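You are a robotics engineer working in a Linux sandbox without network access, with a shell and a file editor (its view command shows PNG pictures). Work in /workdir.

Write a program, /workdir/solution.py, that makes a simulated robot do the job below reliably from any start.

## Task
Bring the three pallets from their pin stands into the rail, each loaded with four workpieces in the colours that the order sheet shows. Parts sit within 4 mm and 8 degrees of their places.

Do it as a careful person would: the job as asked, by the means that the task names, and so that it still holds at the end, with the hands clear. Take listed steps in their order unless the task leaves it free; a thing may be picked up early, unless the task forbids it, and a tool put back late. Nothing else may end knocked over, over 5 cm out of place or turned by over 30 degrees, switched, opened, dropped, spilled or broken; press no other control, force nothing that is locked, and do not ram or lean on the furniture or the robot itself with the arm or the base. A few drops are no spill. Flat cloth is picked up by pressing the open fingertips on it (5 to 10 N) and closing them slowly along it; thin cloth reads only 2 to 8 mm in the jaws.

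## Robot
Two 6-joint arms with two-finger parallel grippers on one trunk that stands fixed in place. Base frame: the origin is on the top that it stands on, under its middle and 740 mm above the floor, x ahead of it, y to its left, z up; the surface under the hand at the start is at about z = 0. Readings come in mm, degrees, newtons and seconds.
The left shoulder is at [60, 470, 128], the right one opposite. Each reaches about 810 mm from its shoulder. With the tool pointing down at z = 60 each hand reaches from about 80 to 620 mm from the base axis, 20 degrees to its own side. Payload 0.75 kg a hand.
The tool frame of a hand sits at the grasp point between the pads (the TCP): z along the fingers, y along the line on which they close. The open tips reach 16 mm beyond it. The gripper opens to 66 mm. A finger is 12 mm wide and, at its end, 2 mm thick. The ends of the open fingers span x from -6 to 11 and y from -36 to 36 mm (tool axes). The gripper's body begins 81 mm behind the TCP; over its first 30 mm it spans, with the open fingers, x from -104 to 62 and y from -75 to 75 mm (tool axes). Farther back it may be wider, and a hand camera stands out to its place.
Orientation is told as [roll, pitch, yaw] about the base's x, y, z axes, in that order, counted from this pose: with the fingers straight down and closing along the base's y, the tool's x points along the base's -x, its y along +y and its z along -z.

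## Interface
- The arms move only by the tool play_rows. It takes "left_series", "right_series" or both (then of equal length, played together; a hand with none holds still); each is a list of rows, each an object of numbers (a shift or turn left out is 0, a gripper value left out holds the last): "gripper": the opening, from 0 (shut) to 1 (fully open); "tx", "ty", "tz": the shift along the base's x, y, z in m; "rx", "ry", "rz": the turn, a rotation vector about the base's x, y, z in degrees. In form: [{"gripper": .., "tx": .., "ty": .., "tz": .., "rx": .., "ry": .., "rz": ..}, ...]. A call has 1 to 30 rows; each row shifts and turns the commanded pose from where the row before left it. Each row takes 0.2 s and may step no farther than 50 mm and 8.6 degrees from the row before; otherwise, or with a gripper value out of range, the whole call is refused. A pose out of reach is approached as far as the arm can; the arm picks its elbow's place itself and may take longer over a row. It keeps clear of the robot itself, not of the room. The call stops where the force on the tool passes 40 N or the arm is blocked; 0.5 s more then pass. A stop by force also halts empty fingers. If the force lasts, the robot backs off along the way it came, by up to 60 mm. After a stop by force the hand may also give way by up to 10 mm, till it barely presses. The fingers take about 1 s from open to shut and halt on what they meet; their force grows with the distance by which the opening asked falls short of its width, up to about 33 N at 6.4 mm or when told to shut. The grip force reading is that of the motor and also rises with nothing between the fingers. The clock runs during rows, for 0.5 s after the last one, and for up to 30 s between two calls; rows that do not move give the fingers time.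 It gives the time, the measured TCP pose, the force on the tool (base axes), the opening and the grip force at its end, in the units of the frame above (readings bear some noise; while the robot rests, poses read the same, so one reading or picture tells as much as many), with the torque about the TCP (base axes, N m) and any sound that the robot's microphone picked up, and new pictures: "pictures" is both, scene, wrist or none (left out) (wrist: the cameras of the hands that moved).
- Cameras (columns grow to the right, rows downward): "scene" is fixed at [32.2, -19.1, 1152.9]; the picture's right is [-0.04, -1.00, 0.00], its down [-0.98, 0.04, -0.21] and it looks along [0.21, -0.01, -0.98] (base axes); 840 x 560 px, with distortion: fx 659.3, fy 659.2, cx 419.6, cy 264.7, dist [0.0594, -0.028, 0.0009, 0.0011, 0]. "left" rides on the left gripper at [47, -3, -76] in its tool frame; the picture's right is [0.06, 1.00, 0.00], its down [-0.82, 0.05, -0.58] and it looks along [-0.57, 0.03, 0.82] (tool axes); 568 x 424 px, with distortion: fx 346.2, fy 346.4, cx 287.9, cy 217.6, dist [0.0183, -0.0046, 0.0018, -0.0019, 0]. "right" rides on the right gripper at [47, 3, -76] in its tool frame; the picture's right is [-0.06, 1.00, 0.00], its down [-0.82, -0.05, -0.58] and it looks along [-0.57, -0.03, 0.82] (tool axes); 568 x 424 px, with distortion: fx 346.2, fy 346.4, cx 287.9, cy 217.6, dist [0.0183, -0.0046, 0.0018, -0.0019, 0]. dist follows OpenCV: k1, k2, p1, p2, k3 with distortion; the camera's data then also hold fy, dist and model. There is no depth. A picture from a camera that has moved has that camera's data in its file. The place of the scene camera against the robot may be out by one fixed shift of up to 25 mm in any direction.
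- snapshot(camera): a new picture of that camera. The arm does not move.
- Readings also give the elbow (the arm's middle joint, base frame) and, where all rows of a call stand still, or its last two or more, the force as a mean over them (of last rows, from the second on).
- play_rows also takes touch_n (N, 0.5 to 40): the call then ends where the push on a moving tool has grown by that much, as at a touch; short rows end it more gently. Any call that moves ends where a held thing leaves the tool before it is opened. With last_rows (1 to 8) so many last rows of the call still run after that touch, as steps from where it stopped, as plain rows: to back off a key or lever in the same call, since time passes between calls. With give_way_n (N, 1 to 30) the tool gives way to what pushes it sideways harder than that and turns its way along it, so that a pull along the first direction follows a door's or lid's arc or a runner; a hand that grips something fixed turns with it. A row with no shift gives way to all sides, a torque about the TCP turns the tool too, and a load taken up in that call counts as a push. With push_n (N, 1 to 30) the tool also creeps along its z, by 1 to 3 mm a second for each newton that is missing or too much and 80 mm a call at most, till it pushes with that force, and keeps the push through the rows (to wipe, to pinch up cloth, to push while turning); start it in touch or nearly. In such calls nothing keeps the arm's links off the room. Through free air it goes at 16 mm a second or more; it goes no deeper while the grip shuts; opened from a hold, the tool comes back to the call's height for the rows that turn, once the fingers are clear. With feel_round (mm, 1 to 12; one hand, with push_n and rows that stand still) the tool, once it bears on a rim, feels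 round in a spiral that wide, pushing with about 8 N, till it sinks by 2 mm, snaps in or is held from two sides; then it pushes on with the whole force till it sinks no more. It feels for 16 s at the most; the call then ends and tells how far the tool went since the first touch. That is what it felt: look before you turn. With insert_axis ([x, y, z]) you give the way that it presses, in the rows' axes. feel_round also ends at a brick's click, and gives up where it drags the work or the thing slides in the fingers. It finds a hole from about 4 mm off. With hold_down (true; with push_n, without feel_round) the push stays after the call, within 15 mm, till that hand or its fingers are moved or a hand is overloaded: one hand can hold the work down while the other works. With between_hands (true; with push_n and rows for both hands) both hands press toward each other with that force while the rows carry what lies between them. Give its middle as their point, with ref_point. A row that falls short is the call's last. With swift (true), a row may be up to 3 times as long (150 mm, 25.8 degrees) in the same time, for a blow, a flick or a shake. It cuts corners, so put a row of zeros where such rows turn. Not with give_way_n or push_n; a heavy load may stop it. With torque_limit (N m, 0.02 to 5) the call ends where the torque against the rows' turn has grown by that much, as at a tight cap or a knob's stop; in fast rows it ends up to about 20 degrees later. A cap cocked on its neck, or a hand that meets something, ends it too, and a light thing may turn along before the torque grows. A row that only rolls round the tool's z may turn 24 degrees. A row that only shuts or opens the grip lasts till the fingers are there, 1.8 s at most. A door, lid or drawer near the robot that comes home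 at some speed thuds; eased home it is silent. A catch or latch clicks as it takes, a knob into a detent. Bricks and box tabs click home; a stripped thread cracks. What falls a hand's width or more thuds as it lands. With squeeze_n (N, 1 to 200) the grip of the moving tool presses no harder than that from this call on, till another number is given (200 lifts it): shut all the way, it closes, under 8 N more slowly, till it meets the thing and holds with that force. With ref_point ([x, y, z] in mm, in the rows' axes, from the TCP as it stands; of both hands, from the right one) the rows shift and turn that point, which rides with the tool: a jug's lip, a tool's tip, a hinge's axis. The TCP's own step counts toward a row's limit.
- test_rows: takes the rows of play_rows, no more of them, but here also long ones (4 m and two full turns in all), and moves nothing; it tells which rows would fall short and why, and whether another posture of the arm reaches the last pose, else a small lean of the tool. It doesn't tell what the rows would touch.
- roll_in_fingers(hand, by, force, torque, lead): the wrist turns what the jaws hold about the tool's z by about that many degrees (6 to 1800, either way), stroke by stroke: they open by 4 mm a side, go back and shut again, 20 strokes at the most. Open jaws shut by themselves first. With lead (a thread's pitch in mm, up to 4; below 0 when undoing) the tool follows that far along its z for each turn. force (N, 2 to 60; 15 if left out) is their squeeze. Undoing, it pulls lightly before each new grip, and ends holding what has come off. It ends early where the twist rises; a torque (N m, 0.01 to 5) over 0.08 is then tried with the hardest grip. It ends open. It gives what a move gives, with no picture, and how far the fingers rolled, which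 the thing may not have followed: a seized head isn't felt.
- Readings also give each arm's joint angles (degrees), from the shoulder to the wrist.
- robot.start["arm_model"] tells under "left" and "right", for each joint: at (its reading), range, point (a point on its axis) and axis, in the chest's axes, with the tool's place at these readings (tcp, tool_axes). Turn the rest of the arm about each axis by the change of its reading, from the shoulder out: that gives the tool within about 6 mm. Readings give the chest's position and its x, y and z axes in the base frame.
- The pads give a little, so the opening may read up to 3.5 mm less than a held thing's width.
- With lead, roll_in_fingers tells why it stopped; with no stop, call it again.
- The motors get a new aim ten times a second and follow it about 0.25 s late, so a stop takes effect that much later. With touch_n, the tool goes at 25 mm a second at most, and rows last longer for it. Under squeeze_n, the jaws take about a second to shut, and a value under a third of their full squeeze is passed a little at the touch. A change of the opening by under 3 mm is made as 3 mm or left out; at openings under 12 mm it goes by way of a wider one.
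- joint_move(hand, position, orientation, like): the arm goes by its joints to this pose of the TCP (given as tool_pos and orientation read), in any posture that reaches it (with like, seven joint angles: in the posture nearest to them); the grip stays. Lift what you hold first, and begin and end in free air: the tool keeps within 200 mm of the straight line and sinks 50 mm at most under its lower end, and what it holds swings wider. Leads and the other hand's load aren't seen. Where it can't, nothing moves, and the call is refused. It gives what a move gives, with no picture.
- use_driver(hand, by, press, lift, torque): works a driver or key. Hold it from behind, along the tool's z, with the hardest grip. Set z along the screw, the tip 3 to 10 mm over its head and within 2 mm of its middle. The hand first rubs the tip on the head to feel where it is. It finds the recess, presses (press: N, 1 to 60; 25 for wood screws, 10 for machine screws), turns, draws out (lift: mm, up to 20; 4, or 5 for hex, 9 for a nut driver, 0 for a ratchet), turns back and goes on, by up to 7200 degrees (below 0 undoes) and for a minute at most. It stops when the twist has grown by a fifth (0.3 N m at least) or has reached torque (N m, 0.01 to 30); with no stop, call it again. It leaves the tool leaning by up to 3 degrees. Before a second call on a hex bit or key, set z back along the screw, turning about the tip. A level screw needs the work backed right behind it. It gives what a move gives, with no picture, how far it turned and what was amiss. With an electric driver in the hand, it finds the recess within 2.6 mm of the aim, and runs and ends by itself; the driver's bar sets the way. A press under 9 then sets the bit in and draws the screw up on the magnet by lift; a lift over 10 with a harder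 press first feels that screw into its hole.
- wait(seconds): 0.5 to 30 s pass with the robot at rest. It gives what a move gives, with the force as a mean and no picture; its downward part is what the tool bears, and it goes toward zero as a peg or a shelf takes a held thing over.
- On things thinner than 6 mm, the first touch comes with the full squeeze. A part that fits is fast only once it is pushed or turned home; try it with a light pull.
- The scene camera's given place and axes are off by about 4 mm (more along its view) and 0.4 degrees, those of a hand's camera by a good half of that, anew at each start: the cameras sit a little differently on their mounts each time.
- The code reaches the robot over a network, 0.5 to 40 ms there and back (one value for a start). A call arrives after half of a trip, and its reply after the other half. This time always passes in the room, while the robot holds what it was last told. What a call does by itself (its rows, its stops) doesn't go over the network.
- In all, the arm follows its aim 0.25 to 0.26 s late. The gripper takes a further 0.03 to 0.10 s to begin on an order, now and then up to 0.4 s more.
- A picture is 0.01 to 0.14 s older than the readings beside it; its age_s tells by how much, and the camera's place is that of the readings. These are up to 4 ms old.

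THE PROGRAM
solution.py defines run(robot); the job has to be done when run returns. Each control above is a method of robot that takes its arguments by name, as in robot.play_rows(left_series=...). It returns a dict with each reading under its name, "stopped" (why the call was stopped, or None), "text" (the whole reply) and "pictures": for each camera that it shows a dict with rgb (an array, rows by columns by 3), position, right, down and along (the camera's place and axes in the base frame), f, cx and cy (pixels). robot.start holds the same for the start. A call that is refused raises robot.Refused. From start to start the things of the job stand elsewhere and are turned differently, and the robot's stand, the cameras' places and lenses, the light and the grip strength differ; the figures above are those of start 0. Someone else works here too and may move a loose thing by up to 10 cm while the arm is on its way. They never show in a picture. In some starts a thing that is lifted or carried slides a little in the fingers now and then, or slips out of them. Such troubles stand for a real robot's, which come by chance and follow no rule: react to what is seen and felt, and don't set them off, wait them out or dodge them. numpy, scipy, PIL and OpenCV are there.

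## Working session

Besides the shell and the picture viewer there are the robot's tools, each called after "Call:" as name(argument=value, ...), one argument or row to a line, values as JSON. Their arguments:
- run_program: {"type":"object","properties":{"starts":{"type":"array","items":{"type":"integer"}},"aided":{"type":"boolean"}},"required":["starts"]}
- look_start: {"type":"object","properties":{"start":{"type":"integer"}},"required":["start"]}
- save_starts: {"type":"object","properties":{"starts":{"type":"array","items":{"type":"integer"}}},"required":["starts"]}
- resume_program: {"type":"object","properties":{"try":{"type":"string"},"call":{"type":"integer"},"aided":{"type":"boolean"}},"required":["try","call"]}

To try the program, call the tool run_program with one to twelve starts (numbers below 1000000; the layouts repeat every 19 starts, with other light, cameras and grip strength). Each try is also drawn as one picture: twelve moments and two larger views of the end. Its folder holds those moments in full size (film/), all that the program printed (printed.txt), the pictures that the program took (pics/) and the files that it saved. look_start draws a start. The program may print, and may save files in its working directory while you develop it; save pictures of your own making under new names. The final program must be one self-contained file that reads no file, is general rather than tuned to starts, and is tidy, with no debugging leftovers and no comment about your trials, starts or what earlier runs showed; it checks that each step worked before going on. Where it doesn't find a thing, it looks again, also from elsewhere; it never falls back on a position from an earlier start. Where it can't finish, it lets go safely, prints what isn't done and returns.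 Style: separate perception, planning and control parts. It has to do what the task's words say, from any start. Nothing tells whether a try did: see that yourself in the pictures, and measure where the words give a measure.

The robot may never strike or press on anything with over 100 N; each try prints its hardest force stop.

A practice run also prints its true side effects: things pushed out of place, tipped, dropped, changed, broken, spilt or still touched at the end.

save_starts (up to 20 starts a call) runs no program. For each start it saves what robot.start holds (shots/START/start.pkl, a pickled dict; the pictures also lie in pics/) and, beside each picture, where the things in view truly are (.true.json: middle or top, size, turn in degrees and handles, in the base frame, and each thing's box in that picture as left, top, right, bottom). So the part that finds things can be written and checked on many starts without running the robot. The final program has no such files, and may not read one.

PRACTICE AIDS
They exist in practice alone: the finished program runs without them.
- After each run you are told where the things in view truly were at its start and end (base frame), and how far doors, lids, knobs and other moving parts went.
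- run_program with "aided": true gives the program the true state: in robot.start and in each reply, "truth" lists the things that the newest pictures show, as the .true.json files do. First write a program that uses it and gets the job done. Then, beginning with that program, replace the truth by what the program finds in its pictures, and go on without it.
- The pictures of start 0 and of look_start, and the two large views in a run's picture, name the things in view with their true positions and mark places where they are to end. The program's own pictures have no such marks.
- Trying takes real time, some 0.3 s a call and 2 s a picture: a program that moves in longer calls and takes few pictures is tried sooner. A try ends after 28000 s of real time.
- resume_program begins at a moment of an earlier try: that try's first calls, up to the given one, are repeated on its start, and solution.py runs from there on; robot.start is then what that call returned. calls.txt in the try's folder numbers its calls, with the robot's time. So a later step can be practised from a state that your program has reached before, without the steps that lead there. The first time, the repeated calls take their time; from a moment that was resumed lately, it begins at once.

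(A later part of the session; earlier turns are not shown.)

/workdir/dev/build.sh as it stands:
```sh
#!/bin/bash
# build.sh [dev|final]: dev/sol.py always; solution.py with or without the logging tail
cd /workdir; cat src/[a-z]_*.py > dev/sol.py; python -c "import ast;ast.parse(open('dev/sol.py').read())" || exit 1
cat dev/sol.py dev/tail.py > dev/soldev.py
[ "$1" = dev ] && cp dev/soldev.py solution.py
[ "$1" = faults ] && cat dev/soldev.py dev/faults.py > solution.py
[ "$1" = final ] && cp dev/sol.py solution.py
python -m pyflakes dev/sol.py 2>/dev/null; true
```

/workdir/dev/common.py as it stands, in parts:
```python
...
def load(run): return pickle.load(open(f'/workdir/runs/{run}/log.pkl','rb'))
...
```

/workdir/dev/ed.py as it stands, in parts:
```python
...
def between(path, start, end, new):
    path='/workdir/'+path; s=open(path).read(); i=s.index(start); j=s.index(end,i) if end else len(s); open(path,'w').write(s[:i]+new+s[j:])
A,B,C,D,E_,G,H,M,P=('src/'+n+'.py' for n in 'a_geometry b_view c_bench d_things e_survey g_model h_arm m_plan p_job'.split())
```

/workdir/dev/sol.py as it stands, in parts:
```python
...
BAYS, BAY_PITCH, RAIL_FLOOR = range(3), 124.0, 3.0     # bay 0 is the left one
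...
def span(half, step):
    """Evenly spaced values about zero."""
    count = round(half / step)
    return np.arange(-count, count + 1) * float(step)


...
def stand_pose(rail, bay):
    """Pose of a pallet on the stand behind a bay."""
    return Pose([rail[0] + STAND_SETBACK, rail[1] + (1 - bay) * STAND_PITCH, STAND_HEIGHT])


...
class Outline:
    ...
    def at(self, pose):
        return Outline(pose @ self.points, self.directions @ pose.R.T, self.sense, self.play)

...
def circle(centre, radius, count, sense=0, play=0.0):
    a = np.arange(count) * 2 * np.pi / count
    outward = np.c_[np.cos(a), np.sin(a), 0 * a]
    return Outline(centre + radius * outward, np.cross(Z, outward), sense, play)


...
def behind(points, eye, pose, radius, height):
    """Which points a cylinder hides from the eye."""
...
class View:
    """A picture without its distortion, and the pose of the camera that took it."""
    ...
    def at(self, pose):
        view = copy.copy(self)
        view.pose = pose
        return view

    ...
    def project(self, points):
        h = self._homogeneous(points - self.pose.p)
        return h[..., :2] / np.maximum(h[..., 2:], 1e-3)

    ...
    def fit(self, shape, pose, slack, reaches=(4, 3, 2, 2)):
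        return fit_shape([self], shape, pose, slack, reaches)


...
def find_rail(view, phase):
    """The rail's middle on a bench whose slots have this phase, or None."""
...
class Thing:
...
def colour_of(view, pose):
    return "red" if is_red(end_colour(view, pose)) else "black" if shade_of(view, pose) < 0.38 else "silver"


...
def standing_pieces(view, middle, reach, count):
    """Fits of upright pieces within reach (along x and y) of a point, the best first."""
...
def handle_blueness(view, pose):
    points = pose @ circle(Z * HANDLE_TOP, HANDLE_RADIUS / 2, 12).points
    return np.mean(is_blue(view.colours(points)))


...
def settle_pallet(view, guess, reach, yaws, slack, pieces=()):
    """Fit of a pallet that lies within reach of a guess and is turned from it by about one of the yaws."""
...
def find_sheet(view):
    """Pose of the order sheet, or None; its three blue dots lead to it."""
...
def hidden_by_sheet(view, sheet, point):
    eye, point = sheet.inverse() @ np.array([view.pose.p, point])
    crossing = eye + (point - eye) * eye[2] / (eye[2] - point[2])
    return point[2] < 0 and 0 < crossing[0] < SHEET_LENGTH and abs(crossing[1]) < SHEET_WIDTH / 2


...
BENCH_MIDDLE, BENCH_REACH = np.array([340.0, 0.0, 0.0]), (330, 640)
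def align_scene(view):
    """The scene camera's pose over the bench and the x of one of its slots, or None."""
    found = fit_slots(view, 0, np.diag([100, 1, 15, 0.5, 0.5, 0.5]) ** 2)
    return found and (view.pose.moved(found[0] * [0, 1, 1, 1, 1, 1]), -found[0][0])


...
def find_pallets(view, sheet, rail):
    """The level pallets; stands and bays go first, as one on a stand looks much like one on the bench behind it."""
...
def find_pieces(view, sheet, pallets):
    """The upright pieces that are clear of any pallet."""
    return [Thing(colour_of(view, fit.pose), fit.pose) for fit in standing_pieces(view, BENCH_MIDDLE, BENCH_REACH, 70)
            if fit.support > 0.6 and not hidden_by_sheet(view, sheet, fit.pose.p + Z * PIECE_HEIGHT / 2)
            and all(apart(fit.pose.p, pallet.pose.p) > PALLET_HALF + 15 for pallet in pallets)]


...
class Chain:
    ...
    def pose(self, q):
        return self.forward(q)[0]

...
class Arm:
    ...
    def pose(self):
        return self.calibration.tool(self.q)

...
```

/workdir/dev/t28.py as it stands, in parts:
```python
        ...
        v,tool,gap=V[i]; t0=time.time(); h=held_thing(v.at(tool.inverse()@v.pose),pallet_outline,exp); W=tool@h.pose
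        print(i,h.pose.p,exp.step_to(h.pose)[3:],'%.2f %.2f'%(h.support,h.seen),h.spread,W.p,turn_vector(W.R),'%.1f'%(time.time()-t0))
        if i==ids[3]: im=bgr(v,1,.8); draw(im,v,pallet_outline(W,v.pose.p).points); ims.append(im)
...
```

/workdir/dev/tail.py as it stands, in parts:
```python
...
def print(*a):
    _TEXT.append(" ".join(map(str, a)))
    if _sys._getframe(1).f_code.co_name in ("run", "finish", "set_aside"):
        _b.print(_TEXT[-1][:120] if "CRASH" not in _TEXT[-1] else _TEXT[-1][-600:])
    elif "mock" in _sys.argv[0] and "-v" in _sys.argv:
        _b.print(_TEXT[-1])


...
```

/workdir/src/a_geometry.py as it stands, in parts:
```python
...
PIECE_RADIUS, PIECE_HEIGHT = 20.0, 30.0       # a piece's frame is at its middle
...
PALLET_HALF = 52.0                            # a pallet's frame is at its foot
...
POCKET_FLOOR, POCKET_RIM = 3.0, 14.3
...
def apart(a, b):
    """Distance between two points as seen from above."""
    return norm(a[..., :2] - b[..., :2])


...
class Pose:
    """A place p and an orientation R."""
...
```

```bash
cd /workdir/dev; cat t62.py; cat ed.py; cat ev.sh; cat tail.py; ./build.sh dev; time python t62.py "[26,43]"
```

```text
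import pickle,sys,json,glob
sys.path.insert(0,'/workdir/dev')
from sol import *
np.set_printoptions(precision=0,suppress=True,linewidth=200)
RAIL={0:(260,75),1:(210,75),5:(260,75),7:(260,-25),8:(160,75),14:(260,75),16:(260,75)}
ORDER=dict(zip([(b,c) for b in BAYS for c in CORNERS],'rbrsbssbsrbr'))
def check(tag,pic,T,n):
    v=View(pic); al=align_scene(v)
    if al is None: return print(tag,'NO ALIGN')
    v=v.at(al[0]); rail=find_rail(v,al[1]); sheet=find_sheet(v); tr=np.array([*RAIL.get(n%19,(260,25)),3.])
    if rail is None or sheet is None: return print(tag,'rail',rail,'sheet',sheet and sheet.p)
    off=rail-tr; msg=[]
    if norm(off)>28: msg.append(f'RAIL {off}'); off=np.r_[wrap(off[0],50),wrap(off[1],124),0]; rail=tr+off
    o=read_order(v,sheet); bad=[k for k in o if o[k][0]!=ORDER[k]]
    if bad or len(o)<12: msg.append(f'order {len(o)} bad {len(bad)}')
    try: pal=find_pallets(v,sheet,rail)
    except TypeError: pal=find_pallets(v,sheet)
    pcs=find_pieces(v,sheet,pal)
    TT=[(t['name'].split()[1],np.array(t['centre'])-Z*28*('pallet' in t['name'])) for t in T if 'pallet' in t['name'] or 'workpiece' in t['name']]
    used=set(); worst=0
    for f in pal+pcs:
        d=[norm(f.pose.p-off-p) for k,p in TT]; j=int(np.argmin(d))
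        if d[j]>13: msg.append(f'FALSE {f.kind} {f.pose.p-off}')
        else:
            used.add(j); worst=max(worst,d[j])
            if TT[j][0]!=f.kind: msg.append(f'COLOUR {TT[j][0]}->{f.kind} {shade_of(v,f.pose):.2f}')
    print(tag,len(pal),len(pcs),'worst %.0f'%worst,*msg,*[f'miss {k}{p}' for j,(k,p) in enumerate(TT) if j not in used][:4])
if __name__=='__main__':
  for n in eval(sys.argv[1]):
    if isinstance(n,str):
        L=pickle.load(open(f'/workdir/runs/{n}/log.pkl','rb'))
        for i in [i for i,l in enumerate(L) if l[0]=='snapshot'][:2]: check(f'{n}[{i}]',L[i][2]['pictures']['scene'],L[i][2].get('truth') or json.load(open(f'/workdir/shots/{int(n.split("start")[1])%19}/pics/000_scene.true.json'))['things'],int(n.split('start')[1]))
        continue
    s=pickle.load(open(f'/workdir/shots/{n}/start.pkl','rb'))
    check(n,s['pictures']['scene'],json.load(open(f'/workdir/shots/{n}/pics/000_scene.true.json'))['things'],n)
def sub(path, old, new, count=1):
    path='/workdir/'+path; s=open(path).read(); assert s.count(old)>=1,(path,old[:70]); open(path,'w').write(s.replace(old,new,count))
def between(path, start, end, new):
    path='/workdir/'+path; s=open(path).read(); i=s.index(start); j=s.index(end,i) if end else len(s); open(path,'w').write(s[:i]+new+s[j:])
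A,B,C,D,E_,G,H,M,P=('src/'+n+'.py' for n in 'a_geometry b_view c_bench d_things e_survey g_model h_arm m_plan p_job'.split())
#!/bin/bash
# ev.sh RUN [from] [to]: the events of a run
grep -E "FAULT|GROOVE|SETDOWN|GRASP|true |STRAY|cands|Taking|Putting|BLOCKED|STOP|self-near|Not done|CRASH|MOVE.*None" /workdir/runs/$1/dev.txt | sed 's/  */ /g; s/Taking a fresh look/T/; s/workpiece//' | cut -c1-${4:-170} | uniq | sed -n "${2:-1},${3:-999}p"


# ------------------------------ development logging (not part of the solution)
import pickle as _pickle, sys as _sys, time as _time, traceback as _tb
np.set_printoptions(precision=1, suppress=True, linewidth=200, floatmode="fixed", sign=" ")
LOG, LOOKS, MOVES = [], [], []
import builtins as _b
_TEXT = []


def print(*a):
    _TEXT.append(" ".join(map(str, a)))
    if _sys._getframe(1).f_code.co_name in ("run", "finish", "set_aside"):
        _b.print(_TEXT[-1][:120] if "CRASH" not in _TEXT[-1] else _TEXT[-1][-600:])
    elif "mock" in _sys.argv[0] and "-v" in _sys.argv:
        _b.print(_TEXT[-1])


class _Robot:
    def __init__(self, robot):
        self._r, self.start, self.Refused = robot, robot.start, robot.Refused
        LOG.append(("start", {}, robot.start))

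    def __getattr__(self, name):
        def call(**k):
            o = getattr(self._r, name)(**k)
            LOG.append((name, k, o))
            snd = [l for l in o["text"].split("\n") if "sound" in l or "heard" in l]
            snd += [l for l in o["text"].split("\n") if "out of reach" in l or "left the" in l or "slid" in l]
            if o.get("stopped") or snd:
                print(f"[{len(LOG) - 1}] STOP", o.get("stopped"), snd)
            return o
        return call


def _wrap(owner, name, after):
    get = owner.__getitem__ if isinstance(owner, dict) else lambda n: getattr(owner, n)
    old = get(name)

    def new(*a, **k):
        t = _time.process_time()
        r = old(*a, **k)
        after(r, _sys._getframe(1).f_code.co_name, _time.process_time() - t, *a, **k)
        return r
    owner.__setitem__(name, new) if isinstance(owner, dict) else setattr(owner, name, new)


def _n():
    return f"[{len(LOG) - 1} t{next(o['t'] for _, _, o in LOG[::-1] if 't' in o):.0f}]"


def _move(r, who, dt, arm, *goals, **k):
    MOVES.append(dict(i=len(LOG) - 1, who=who, hand=arm.hand, left=r, q=arm.q, command=arm.command, way=arm.way,
                      state=arm.friction.state.copy(), goal=goals[-1].p, free=k.get("free", True)))
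    print(_n(), "   mv", who, arm.hand[0], goals[-1].p, "left", r, "rot %.1f" % norm(arm.pose.step_to(goals[-1])[3:]),
          "gap", arm.gap, "" if k.get("free", True) else f"F {LOG[-1][2][arm.hand + '_wrist_force']}")


def _look(r, who, dt, arm):
    LOOKS.append(dict(i=len(LOG) - 1, who=who, hand=arm.hand, q=arm.q, gap=arm.gap, cam=(r.pose.p, r.pose.R),
                      tool=(arm.pose.p, arm.pose.R), mount=(arm.calibration.mount.p, arm.calibration.mount.R)))
    print(_n(), "  look", who, arm.hand, "cpu %.1f" % dt)


def _fit(name):
    def show(r, who, dt, *a, **k):
        print(_n(), "  ", name, who, r.pose.p, "yaw %.1f tilt %.1f sup %.2f seen %.2f" % (r.pose.yaw, r.pose.tilt, r.support, r.seen),
              "cpu %.1f" % dt) if who not in ("<genexpr>", "find_pallets", "<lambda>", "<listcomp>", "standing_pieces") else None
    return show


def _refresh(r, who, dt, bench, view):
    LOOKS.append(dict(i=len(LOG) - 1, who="survey", hand="scene", cam=(view.pose.p, view.pose.R)))
    print(_n(), "SURVEY cpu %.1f rail" % dt, bench.rail, "sheet", bench.sheet.p, "order",
          "".join(bench.wanted.get(Place(b, c), "?")[0] for b in BAYS for c in CORNERS), "done", len(bench.done))
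    for t in bench.loose():
        print("      loose", t.kind, t.pose.p, "yaw %.0f tilt %.0f" % (t.pose.yaw, t.pose.tilt),
              "" if t.kind == "pallet" else "shade %.2f" % shade_of(view, t.pose))


_wrap(Arm, "move", _move)
_wrap(Arm, "look", _look)
_wrap(globals(), "plan_swing", lambda r, who, dt, arm, eye: r and print(_n(), "SWING", arm.hand, r, eye))
_wrap(Arm, "set_opening", lambda r, who, dt, arm, o: print(_n(), "   grip", o, arm.gap))
_wrap(Calibration, "learn", lambda r, who, dt, c, q, step, info: print(_n(), "   cal", who, r, step[:3], np.round(step[3:] * 10), "/10"))
_wrap(Bench, "refresh", _refresh)
_wrap(Bench, "next_move", lambda r, who, dt, *a: r and print(_n(), "MOVE", r[0].hand, r[1].kind, r[1].pose.p, "->", r[2]))
_wrap(Job, "miss", lambda r, who, dt, job, thing, place: print(_n(), "  miss %.2f" % r, thing.kind, thing.pose.p))
_wrap(View, "fit", lambda r, who, dt, *a, **k: _fit("fit")(r, who, dt) if who == "locate_piece" else None)
_wrap(globals(), "find_bay", lambda r, who, dt, v, near, reach: print(_n(), "   bay", r, "expected", near))
_wrap(globals(), "find_stray", lambda r, who, dt, v, kind, near, known: print(_n(), "  STRAY", kind, near, len(v), "cpu %.1f" % dt, r and f"{r.pose.p} tilt {r.pose.tilt:.0f}"))
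_wrap(globals(), "distinct", lambda r, who, dt, *a: who == "find_stray" and print("      cands", *[f"{f.pose.p.round()} t{f.pose.tilt:.0f} s{f.support:.2f};" for f in r[:4]]))
_wrap(globals(), "colour_of", lambda r, who, dt, v, pose: who == "examine" and print(_n(), "   colour", r, "%.2f" % shade_of(v, pose)))
_wrap(globals(), "groove_contrast", lambda r, who, dt, v, pose: print(_n(), "  GROOVE %.3f" % r, pose.p, "tilt %.0f view %.0f" % (pose.tilt, angle(v.pose.p - pose.p, pose.axis))))
_wrap(globals(), "plan_set_down", lambda r, who, dt, arm, thing, grip, *a: print(_n(), "  SETDOWN", thing, "was %.0f" % thing.pose.tilt, (r @ grip).p, "tilt %.0f tool yaw %.0f slant %.0f cpu %.1f" % ((r @ grip).tilt, r.yaw, r.slant, dt)))
_wrap(globals(), "plan_grasp", lambda r, who, dt, arm, thing, *a: thing.is_toppled and print(_n(), "  GRASP", thing, "tilt %.0f" % thing.pose.tilt, "tool yaw %.0f slant %.0f lean %.0f skew %.0f cpu %.1f" % (r.yaw, r.slant, angle(-r.axis, thing.pose.axis), 90 - angle(r.R[:, 1], thing.pose.axis), dt)))
_wrap(Job, "lower", lambda r, who, dt, *a: r or print(_n(), "BLOCKED"))
_wrap(Arm, "keeps_off_itself", lambda r, who, dt, arm, pose: r or print(_n(), "   self-near", pose.p, "yaw %.0f tilt %.0f" % (pose.yaw, pose.tilt)))
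for _name in ("held_thing", "settle_pallet"):
    _wrap(globals(), _name, _fit(_name))
_run = run


def run(robot):
    t = _time.time()
    try:
        _run(_Robot(robot))
    except Exception:
        print("CRASH", _tb.format_exc())
    finally:
        print("real", round(_time.time() - t), "cpu", round(_time.process_time()), "calls", len(LOG), "looks", len(LOOKS))
        if getattr(robot, "offline", False) is not True:
            open("dev.txt", "w").write("\n".join(_TEXT) + "\n")
            _pickle.dump(LOG, open("log.pkl", "wb"))
            _pickle.dump((LOOKS, MOVES), open("looks.pkl", "wb"))
26 2 13 worst 2 FALSE silver [ 402. -118.   18.] FALSE silver [403.  48.  19.] miss pallet[410. 135.  54.] miss red[292. 250.  19.]
43 3 10 worst 5
real	0m7.751s
user	0m7.863s
sys	0m0.308s
```

```bash
cd /workdir/dev; cat mock.py; ls ../shots/26 ../shots/26/pics
```

```text
"""Kinematic dry run: real scene picture for the first survey, true poses for the hand cameras."""
import sys,pickle,json,glob,io,contextlib,time
sys.path.insert(0,'/workdir/dev')
import soldev as S, numpy as np
from soldev import *
from builtins import print
from scipy.spatial.transform import Rotation as Rot
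class Refused(Exception): pass
class Mock:
    offline=True; Refused=Refused
    def __init__(s,i):
        s.start=pickle.load(open(f'/workdir/shots/{i}/start.pkl','rb')); s.t=0; s.rng=np.random.default_rng(i)
        s.ch={h:Chain(s.start,h) for h in('left','right')}
        s.q={h:read_joints(s.ch[h],s.start,h) for h in s.ch}; s.qc=dict(s.q); s.cmd={h:downward(s.ch[h].pose(s.q[h]).p+[2,1,4]) for h in s.ch}
        s.gap={h:65.9 for h in s.ch}; s.job=None; s.minroom=99
    def reply(s):
        o=dict(stopped=None,text='',t=s.t,pictures=s.start['pictures'])
        for h in s.ch:
            P=s.ch[h].pose(s.q[h]); j=np.zeros(7); j[JOINTS]=s.q[h]
            o.update({h+'_tool_pos':P.p.round(1),h+'_orientation':Rot.from_matrix(P.R@np.diag([-1,1,-1])).as_euler('xyz',degrees=True).round(1),h+'_joint angles':j.round(1),h+'_finger_gap':s.gap[h],h+'_wrist_force':[0,0,0]})
        return o
    def test_rows(s,**k): return dict(text='',stopped=None)
    def snapshot(s,camera): return dict(text='',pictures=s.start['pictures'])
    def play_rows(s,pictures=None,**k):
        (key,rows),=k.items(); h=key.split('_')[0]; assert 0<len(rows)<=30
        w=np.array([.28,.6,.42,.22,.12,.25])
        for r in rows:
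            v=np.array([r.get(n,0) for n in('tx','ty','tz','rx','ry','rz')])*[1e3,1e3,1e3,1,1,1]
            assert norm(v[:3])<=50 and norm(v[3:])<=8.6
            s.cmd[h]=s.cmd[h].moved(v); q=s.ch[h].inverse(s.cmd[h],s.q[h]); assert q is not None,'command out of reach'
            s.q[h]=np.clip(s.q[h],q-w,q+w); s.t+=.2
            if 'gripper' in r: s.gap[h]=r['gripper']*66 or (15.1 if s.gap[h]<40 else 38.8)
        s.t+=.5
        return s.reply()
def dry(i):
    m=Mock(i); S.LOG.clear(); S.LOOKS.clear()
    S.fit_slots=lambda v,ph,d,_o=OLD['fit_slots']: _o(v,ph,d) if v.rgb.shape[1]>600 else (np.zeros(6),np.eye(6))
    S.find_bay=lambda v,near,reach: near+0
    S.locate_pallet=lambda v,e,p: e; S.locate_piece=lambda v,e,k: e
    S.held_thing=lambda v,sh,e: Fit(e,1,1)
    S.settle_pallet=lambda v,g,*a,_o=OLD['settle_pallet']: _o(v,g,*a) if v.rgb.shape[1]>600 else Fit(g,1,1)
    S.measure_mount=lambda *a: None
    T=json.load(open(glob.glob(f'/workdir/shots/{i}/pics/*scene*.true.json')[0]))['things']
    def refresh(b,v):
        if not b.things:
            OLD['refresh'](b,v); b.things=[]
            for t in T:
                c=np.array(t['centre'])
                if 'pallet' in t['name']: b.things.append(Thing('pallet',squared(upright(c-Z*28,t['yaw']))))
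                if 'workpiece' in t['name']: b.things.append(Thing(t['name'].split()[1],Pose(c)))
            for k,(bay,c) in enumerate((b_,c) for b_ in BAYS for c in CORNERS): b.wanted[Place(bay,c)]={'r':'red','b':'black','s':'silver'}['rbrsbssbsrbr'[k]]
    Bench.refresh=refresh
    ex=Job.examine
    def examine(job,arm,thing,yaw):
        S.colour_of=lambda v,p:thing.kind; ex(job,arm,thing,yaw); S.colour_of=OLD['colour_of']
    Job.examine=examine; Job.MOST_PASSES=2
    out=io.StringIO()
    with contextlib.redirect_stdout(out): S.run(m)
    Job.examine=ex
    o="\n".join(S._TEXT); S._TEXT.clear(); return o
OLD=dict(fit_slots=S.fit_slots,settle_pallet=S.settle_pallet,refresh=Bench.refresh,colour_of=S.colour_of)
if __name__=='__main__':
    for i in eval(sys.argv[1]):
        o=dry(i); open(f'/workdir/tmp/dry{i}.txt','w').write(o)
        L=o.split('\n'); print(i,[l for l in L if l and l[0] not in '[ ' ][:2], sum('MOVE' in l for l in L),[l for l in L if l.startswith('[')][-1][:14])
        if 'CRASH' in o: print(o[-1500:])
../shots/26:
pics
start.pkl

../shots/26/pics:
000_left.json
000_left.png
000_left.true.json
000_right.json
000_right.png
000_right.true.json
000_scene.json
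000_scene.png
000_scene.true.json
```

```bash
cd /workdir/dev; cat > t65.py <<'E'
import pickle,sys,json
from sol import *
np.set_printoptions(precision=0,suppress=True,linewidth=200)
n=int(sys.argv[1]); s=pickle.load(open(f'/workdir/shots/{n}/start.pkl','rb'))
v=View(s['pictures']['scene']); al=align_scene(v); v=v.at(al[0]); rail=find_rail(v,al[1]); sheet=find_sheet(v)
print(v.pose.p,rail)
pal=find_pallets(v,sheet,rail); pcs=find_pieces(v,sheet,pal)
im=cv2.resize(np.clip(v.rgb,0,255).astype(np.uint8),None,fx=3,fy=3,interpolation=cv2.INTER_CUBIC)
for t in pal+pcs:
    o=(pallet_outline if t.is_pallet else piece_outline)(t.pose,v.pose.p)
    for p in v.project(o.points): cv2.circle(im,tuple(((p+.5)*3).astype(int)),1,(0,255,0) if t.is_pallet else (255,255,0),-1)
for f in standing_pieces(v,BENCH_MIDDLE,BENCH_REACH,70)[:18]: print(f.pose.p,'%.2f'%f.support)
for b in BAYS:
    f=settle_pallet(v,stand_pose(rail,b),6,span(5,5),[4,4,3,1,1,5]); print('stand',f.pose.p,'%.2f %.2f'%(f.support,f.seen),handle_blueness(v,f.pose))
c=(v.project(rail+[80,0,20])*3).astype(int)
cv2.imwrite('/workdir/tmp/o.png',im[max(0,c[1]-450):c[1]+450,max(0,c[0]-650):c[0]+650,::-1])
E
python t65.py 26
```

```text
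[  -24. -1081.   845.] [261. -13.   3.]
[ 231. -441.   18.] 0.97
[ 249. -373.   18.] 0.91
[ 317. -392.   17.] 0.85
[ 334. -325.   19.] 0.84
[ 299. -459.   17.] 0.84
[224. 262.  18.] 0.84
[291. 331.  20.] 0.83
[222. 331.  18.] 0.83
[ 267. -307.   19.] 0.82
[220. 399.  19.] 0.75
[290. 402.  18.] 0.74
[ 403. -106.   18.] 0.71
[403.  60.  19.] 0.63
[458.   6.  19.] 0.63
[ 402. -162.   19.] 0.61
[401.   6.  19.] 0.55
[434. -59.  18.] 0.55
[610. 602.  19.] 0.55
stand [412. 147.  54.] 0.41 1.00 0.0
stand [411. -15.  54.] 0.69 1.00 1.0
stand [ 411. -175.   54.] 0.76 1.00 1.0
```

View /workdir/tmp/o.png

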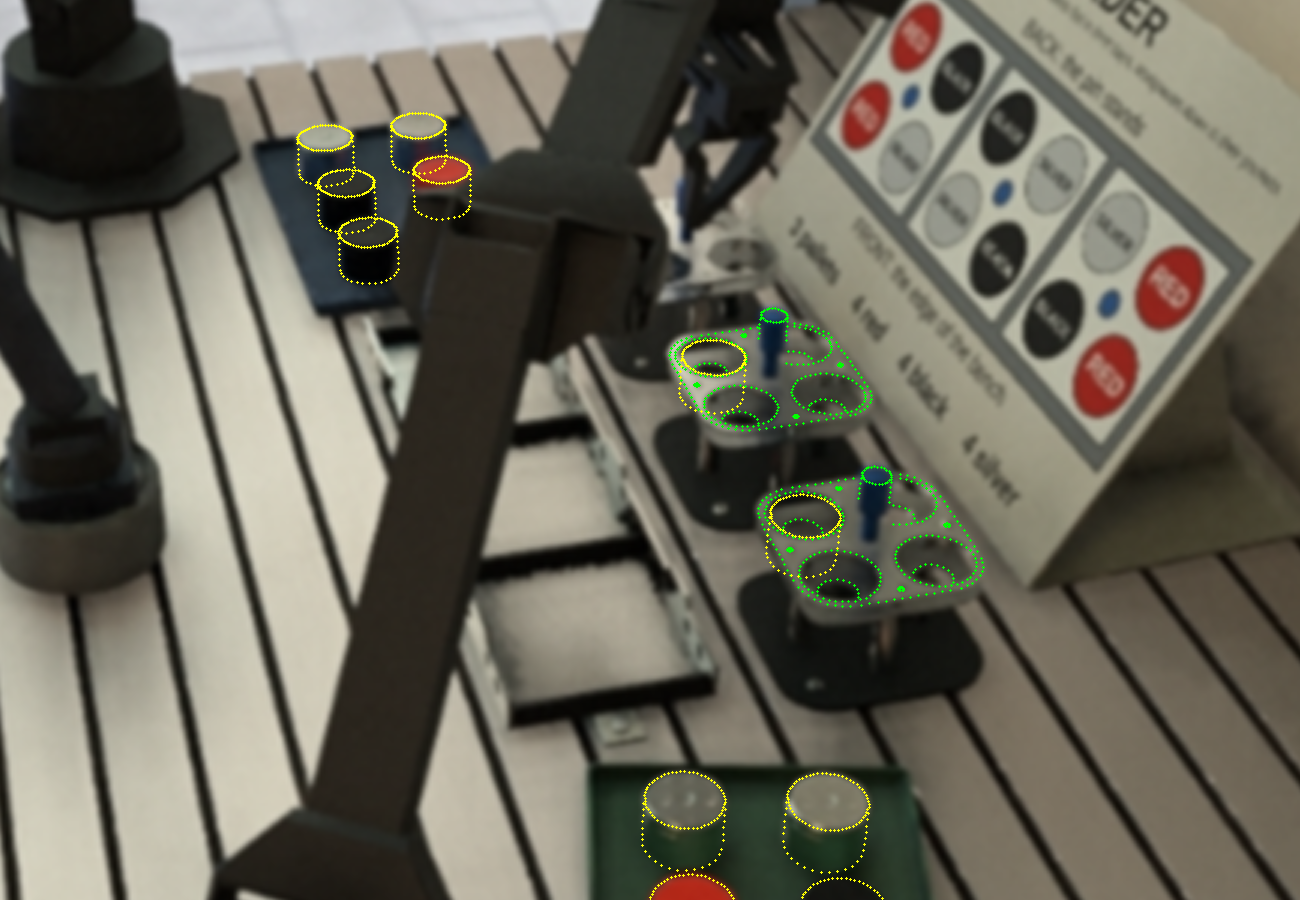

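```bash
cd /workdir/dev; cat > /workdir/tmp/e5.py <<'E'
import sys; sys.path.insert(0,'/workdir/dev')
from ed import *
between(E_,'def find_pieces','def find_pocketed','''def find_pieces(view, sheet, pallets):
    """The upright pieces that are clear of any pallet; what seems to be behind one is one of its pockets."""
    def is_clear(top):
        return not hidden_by_sheet(view, sheet, top) and not any(
            apart(top, pallet.pose.p) < PALLET_HALF + 15
            or behind(top[None], view.pose.p, pallet.pose @ Pose(Z * POCKET_RIM / 2), PALLET_HALF, POCKET_RIM)[0]
            for pallet in pallets)

    return [Thing(colour_of(view, fit.pose), fit.pose) for fit in standing_pieces(view, BENCH_MIDDLE, BENCH_REACH, 70)
            if fit.support > 0.6 and is_clear(fit.pose.p + Z * PIECE_HEIGHT / 2)]


''')
E
python /workdir/tmp/e5.py; ./build.sh dev; time python t62.py "[26,43,13,25,32,36,44,0,1,7,8]"; time python mock.py "[7,43]"
```

```text
26 2 11 worst 2 miss pallet[410. 135.  54.] miss red[292. 250.  19.]
43 3 10 worst 5
13 3 10 worst 3 miss black[ 291. -416.   19.] miss red[ 221. -421.   19.]
7 ['All three pallets are in the rail, loaded as the sheet shows.', 'real 15 cpu 15 calls 336 looks 61'] 16 [334 t552]    
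43 ['Not done: silver in the back right pocket of the middle bay.', 'Not done: silver in the back left pocket of the right bay.'] 14 [645 t1248]   Traceback (most recent call last):
  File "/workdir/dev/t62.py", line 34, in <module>
    s=pickle.load(open(f'/workdir/shots/{n}/start.pkl','rb'))
                  ~~~~^^^^^^^^^^^^^^^^^^^^^^^^^^^^^^^^^^^^^^
FileNotFoundError: [Errno 2] No such file or directory: '/workdir/shots/25/start.pkl'

real	0m12.050s
user	0m12.170s
sys	0m0.420s

real	5m7.656s
user	5m8.277s
sys	0m0.376s
```

Call:
run_program(
  starts=[43,32,36],
)

```text
start 43: the program ran to its end; ended at 1000 s after 473 calls; force stops 0; side effects: none; picture: runs/018_start43/film.png
truly, at the start (base frame, mm): practice pallet middle [410.0, 235.0, 82.0], turned -90.0 degrees; practice pallet middle [410.0, 75.0, 82.0], turned -90.0 degrees; practice pallet middle [410.0, -85.0, 82.0], turned -90.0 degrees; tall red workpiece middle [357.0, 466.0, 19.0], turned 114.0 degrees; tall silver workpiece middle [265.0, 502.0, 19.0], turned 114.0 degrees; tall red workpiece middle [385.0, 402.0, 19.0], turned 114.0 degrees; tall black workpiece middle [321.0, 373.0, 19.0], turned 114.0 degrees; tall silver workpiece middle [329.0, 530.0, 19.0], turned 114.0 degrees; tall black workpiece middle [272.0, -323.0, 19.0], turned 103.0 degrees; tall black workpiece middle [293.0, 438.0, 19.0], turned 114.0 degrees; tall black workpiece middle [287.0, -391.0, 19.0], turned 103.0 degrees; tall red workpiece middle [219.0, -407.0, 19.0], turned 103.0 degrees; tall red workpiece middle [203.0, -339.0, 19.0], turned 103.0 degrees; green supply tray middle [238.0, -331.0, 7.0], turned -77.0 degrees; green centre cap middle [435.0, -705.0, 8.0], turned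 -90.0 degrees; thumb nut middle [370.0, -735.0, 7.0], turned -90.0 degrees
truly, at the end (base frame, mm): practice pallet middle [259.0, 198.0, 31.0], turned -90.0 degrees; practice pallet middle [262.0, 75.0, 31.0], turned -90.0 degrees; practice pallet middle [260.0, -48.0, 31.0], turned -90.0 degrees; tall red workpiece middle [233.0, 224.0, 21.0], turned 113.0 degrees; tall silver workpiece middle [232.0, 172.0, 21.0], turned 113.0 degrees; tall red workpiece middle [286.0, 225.0, 21.0], turned 113.0 degrees; tall black workpiece middle [289.0, 101.0, 21.0], turned 114.0 degrees; tall silver workpiece middle [235.0, 103.0, 21.0], turned 114.0 degrees; tall black workpiece middle [233.0, -22.0, 21.0], turned 103.0 degrees; tall black workpiece middle [286.0, 173.0, 21.0], turned 114.0 degrees; tall silver workpiece middle [188.0, -271.0, 19.0], turned 103.0 degrees; tall black workpiece middle [235.0, 47.0, 21.0], turned 104.0 degrees; tall red workpiece middle [234.0, -75.0, 21.0], turned 103.0 degrees; tall silver workpiece middle [290.0, 48.0, 21.0], turned 104.0 degrees; tall red workpiece middle [288.0, -75.0, 21.0], turned 103.0 degrees; planet gear middle [285.0, -735.0, 9.0], turned -90.0 degrees
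All three pallets are in the rail, loaded as the sheet shows.
real 1072 cpu 108 calls 474 looks 92

start 32: the program ran to its end; ended at 646 s after 239 calls; force stops 0; side effects: none; picture: runs/018_start32/film.png
truly, at the start (base frame, mm): practice pallet middle [410.0, 185.0, 82.0], turned -90.0 degrees; practice pallet middle [410.0, 25.0, 82.0], turned -90.0 degrees; practice pallet middle [564.0, -248.0, 28.0], turned 61.0 degrees; tall red workpiece middle [337.0, 380.0, 19.0], turned 53.0 degrees; tall silver workpiece middle [323.0, 478.0, 19.0], turned 53.0 degrees; tall red workpiece middle [295.0, 324.0, 19.0], turned 53.0 degrees; tall black workpiece middle [239.0, 366.0, 19.0], turned 53.0 degrees; tall silver workpiece middle [379.0, 436.0, 19.0], turned 53.0 degrees; tall black workpiece middle [286.0, -346.0, 19.0], turned 94.0 degrees; tall black workpiece middle [281.0, 422.0, 19.0], turned 53.0 degrees; tall silver workpiece middle [211.0, -282.0, 19.0], turned 94.0 degrees; tall black workpiece middle [291.0, -416.0, 19.0], turned 94.0 degrees; tall red workpiece middle [221.0, -421.0, 19.0], turned 94.0 degrees; tall silver workpiece middle [281.0, -276.0, 19.0], turned 94.0 degrees; tall red workpiece middle [216.0, -351.0, 19.0], turned 94.0 degrees; green supply tray middle [251.0, -349.0, 7.0], turned -86.0 degrees
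truly, at the end (base frame, mm): practice pallet middle [410.0, 185.0, 82.0], turned -90.0 degrees; practice pallet middle [410.0, 25.0, 82.0], turned -90.0 degrees; practice pallet middle [564.0, -248.0, 28.0], turned 61.0 degrees; tall red workpiece middle [337.0, 380.0, 19.0], turned 53.0 degrees; tall silver workpiece middle [323.0, 478.0, 19.0], turned 53.0 degrees; tall red workpiece middle [295.0, 324.0, 19.0], turned 53.0 degrees; tall black workpiece middle [239.0, 366.0, 19.0], turned 53.0 degrees; tall silver workpiece middle [379.0, 436.0, 19.0], turned 53.0 degrees; tall black workpiece middle [286.0, -346.0, 19.0], turned 94.0 degrees; tall black workpiece middle [281.0, 422.0, 19.0], turned 53.0 degrees; tall silver workpiece middle [211.0, -282.0, 19.0], turned 94.0 degrees; tall black workpiece middle [291.0, -416.0, 19.0], turned 94.0 degrees; tall red workpiece middle [221.0, -421.0, 19.0], turned 94.0 degrees; tall silver workpiece middle [281.0, -276.0, 19.0], turned 94.0 degrees; tall red workpiece middle [216.0, -351.0, 19.0], turned 94.0 degrees; planet gear middle [285.0, -785.0, 9.0], turned -90.0 degrees
Taking a fresh look: the left hand cannot follow that way
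Taking a fresh look: the left hand cannot follow that way
Taking a fresh look: the left hand cannot follow that way
Taking a fresh look: the left hand cannot follow that way
Taking a fresh look: the left hand cannot follow that way
Taking a fresh look: the left hand cannot follow that way
Taking a fresh look: the left hand cannot follow that way
Taking a fresh look: the left hand cannot follow that way
Taking a fresh look: the left hand cannot follow that way
Taking a fresh look: the left hand cannot follow that way
Taking a fresh look: the left hand cannot follow that way
Taking a fresh look: the left hand cannot follow that way
Taking a fresh look: the left hand cannot follow that way
Taking a fresh look: the left hand cannot follow that way
Taking a fresh look: the left hand cannot follow that way
Taking a fresh look: the left hand cannot follow that way
Taking a fresh look: the left hand cannot follow that way
Taking a fresh look: the left hand cannot follow that way
Taking a fresh look: the left hand cannot follow that way
Taking a fresh look: the left hand cannot follow that way
Taking a fresh look: the left hand cannot follow that way
Taking a fresh look: the left hand cannot follow that way
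Taking a fresh look: the left hand cannot follow that way
Taking a fresh look: the left hand cannot follow that way
Taking a fresh look: the left hand cannot follow that way
Taking a fresh look: the left hand cannot follow that way
Taking a fresh look: the left hand cannot follow that way
Taking a fresh look: the left hand cannot follow that way
Taking a fresh look: the left hand cannot follow that way
Taking a fresh look: the left hand cannot follow that way
Taking a fresh look: the left hand cannot follow that way
Taking a fresh look: the left hand cannot follow that way
Taking a fresh look: the left hand cannot follow that way
Taking a fresh look: the left hand cannot follow that way
Taking a fresh look: the left hand cannot follow that way
Taking a fresh look: the left hand cannot follow that way
Taking a fresh look: the left hand cannot follow that way
Taking a fresh look: the left hand cannot follow that way
Taking a fresh look: the left hand cannot follow that way
Taking a fresh look: the left hand cannot follow that way
Not done: the rail and the order sheet were not found, so nothing was moved.
real 370 cpu 6 calls 240 looks 0

start 36: the program ran to its end; ended at 651 s after 359 calls; force stops 0; side effects: none; picture: runs/018_start36/film.png
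truly, at the start (base frame, mm): practice pallet middle [383.0, 122.0, 32.0], turned -180.0 degrees; practice pallet middle [467.0, 367.0, 28.0], turned -18.0 degrees; practice pallet middle [410.0, -135.0, 82.0], turned -90.0 degrees; tall red workpiece middle [293.0, 433.0, 19.0], turned 86.0 degrees; tall silver workpiece middle [228.0, 507.0, 19.0], turned 86.0 degrees; tall red workpiece middle [288.0, 363.0, 19.0], turned 86.0 degrees; tall black workpiece middle [219.0, 367.0, 19.0], turned 86.0 degrees; tall silver workpiece middle [298.0, 502.0, 19.0], turned 86.0 degrees; tall black workpiece middle [416.0, -346.0, 19.0], turned 91.0 degrees; tall black workpiece middle [223.0, 437.0, 19.0], turned 86.0 degrees; tall silver workpiece middle [345.0, -277.0, 19.0], turned 91.0 degrees; tall black workpiece middle [418.0, -416.0, 19.0], turned 91.0 degrees; tall red workpiece middle [348.0, -417.0, 19.0], turned 91.0 degrees; tall silver workpiece middle [415.0, -276.0, 19.0], turned 91.0 degrees; tall red workpiece middle [346.0, -347.0, 19.0], turned 91.0 degrees; green supply tray middle [381.0, -346.0, 7.0], turned -89.0 degrees
truly, at the end (base frame, mm): practice pallet middle [260.0, 26.0, 31.0], turned 180.0 degrees; practice pallet middle [261.0, 148.0, 31.0], turned 1.0 degrees; practice pallet middle [260.0, -98.0, 31.0], turned -90.0 degrees; tall red workpiece middle [233.0, 175.0, 21.0], turned 86.0 degrees; tall silver workpiece middle [235.0, 121.0, 21.0], turned 102.0 degrees; tall red workpiece middle [287.0, 174.0, 21.0], turned 86.0 degrees; tall black workpiece middle [287.0, 53.0, 21.0], turned 86.0 degrees; tall silver workpiece middle [233.0, 52.0, 21.0], turned 86.0 degrees; tall black workpiece middle [232.0, -2.0, 21.0], turned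 92.0 degrees; tall black workpiece middle [288.0, 121.0, 21.0], turned 71.0 degrees; tall silver workpiece middle [287.0, -72.0, 21.0], turned 91.0 degrees; tall black workpiece middle [233.0, -71.0, 21.0], turned 92.0 degrees; tall red workpiece middle [232.0, -127.0, 21.0], turned 91.0 degrees; tall silver workpiece middle [285.0, -1.0, 21.0], turned 91.0 degrees; tall red workpiece middle [287.0, -126.0, 21.0], turned 91.0 degrees; blue supply tray middle [258.0, 435.0, 7.0], turned -94.0 degrees
All three pallets are in the rail, loaded as the sheet shows.
real 644 cpu 34 calls 360 looks 62
```

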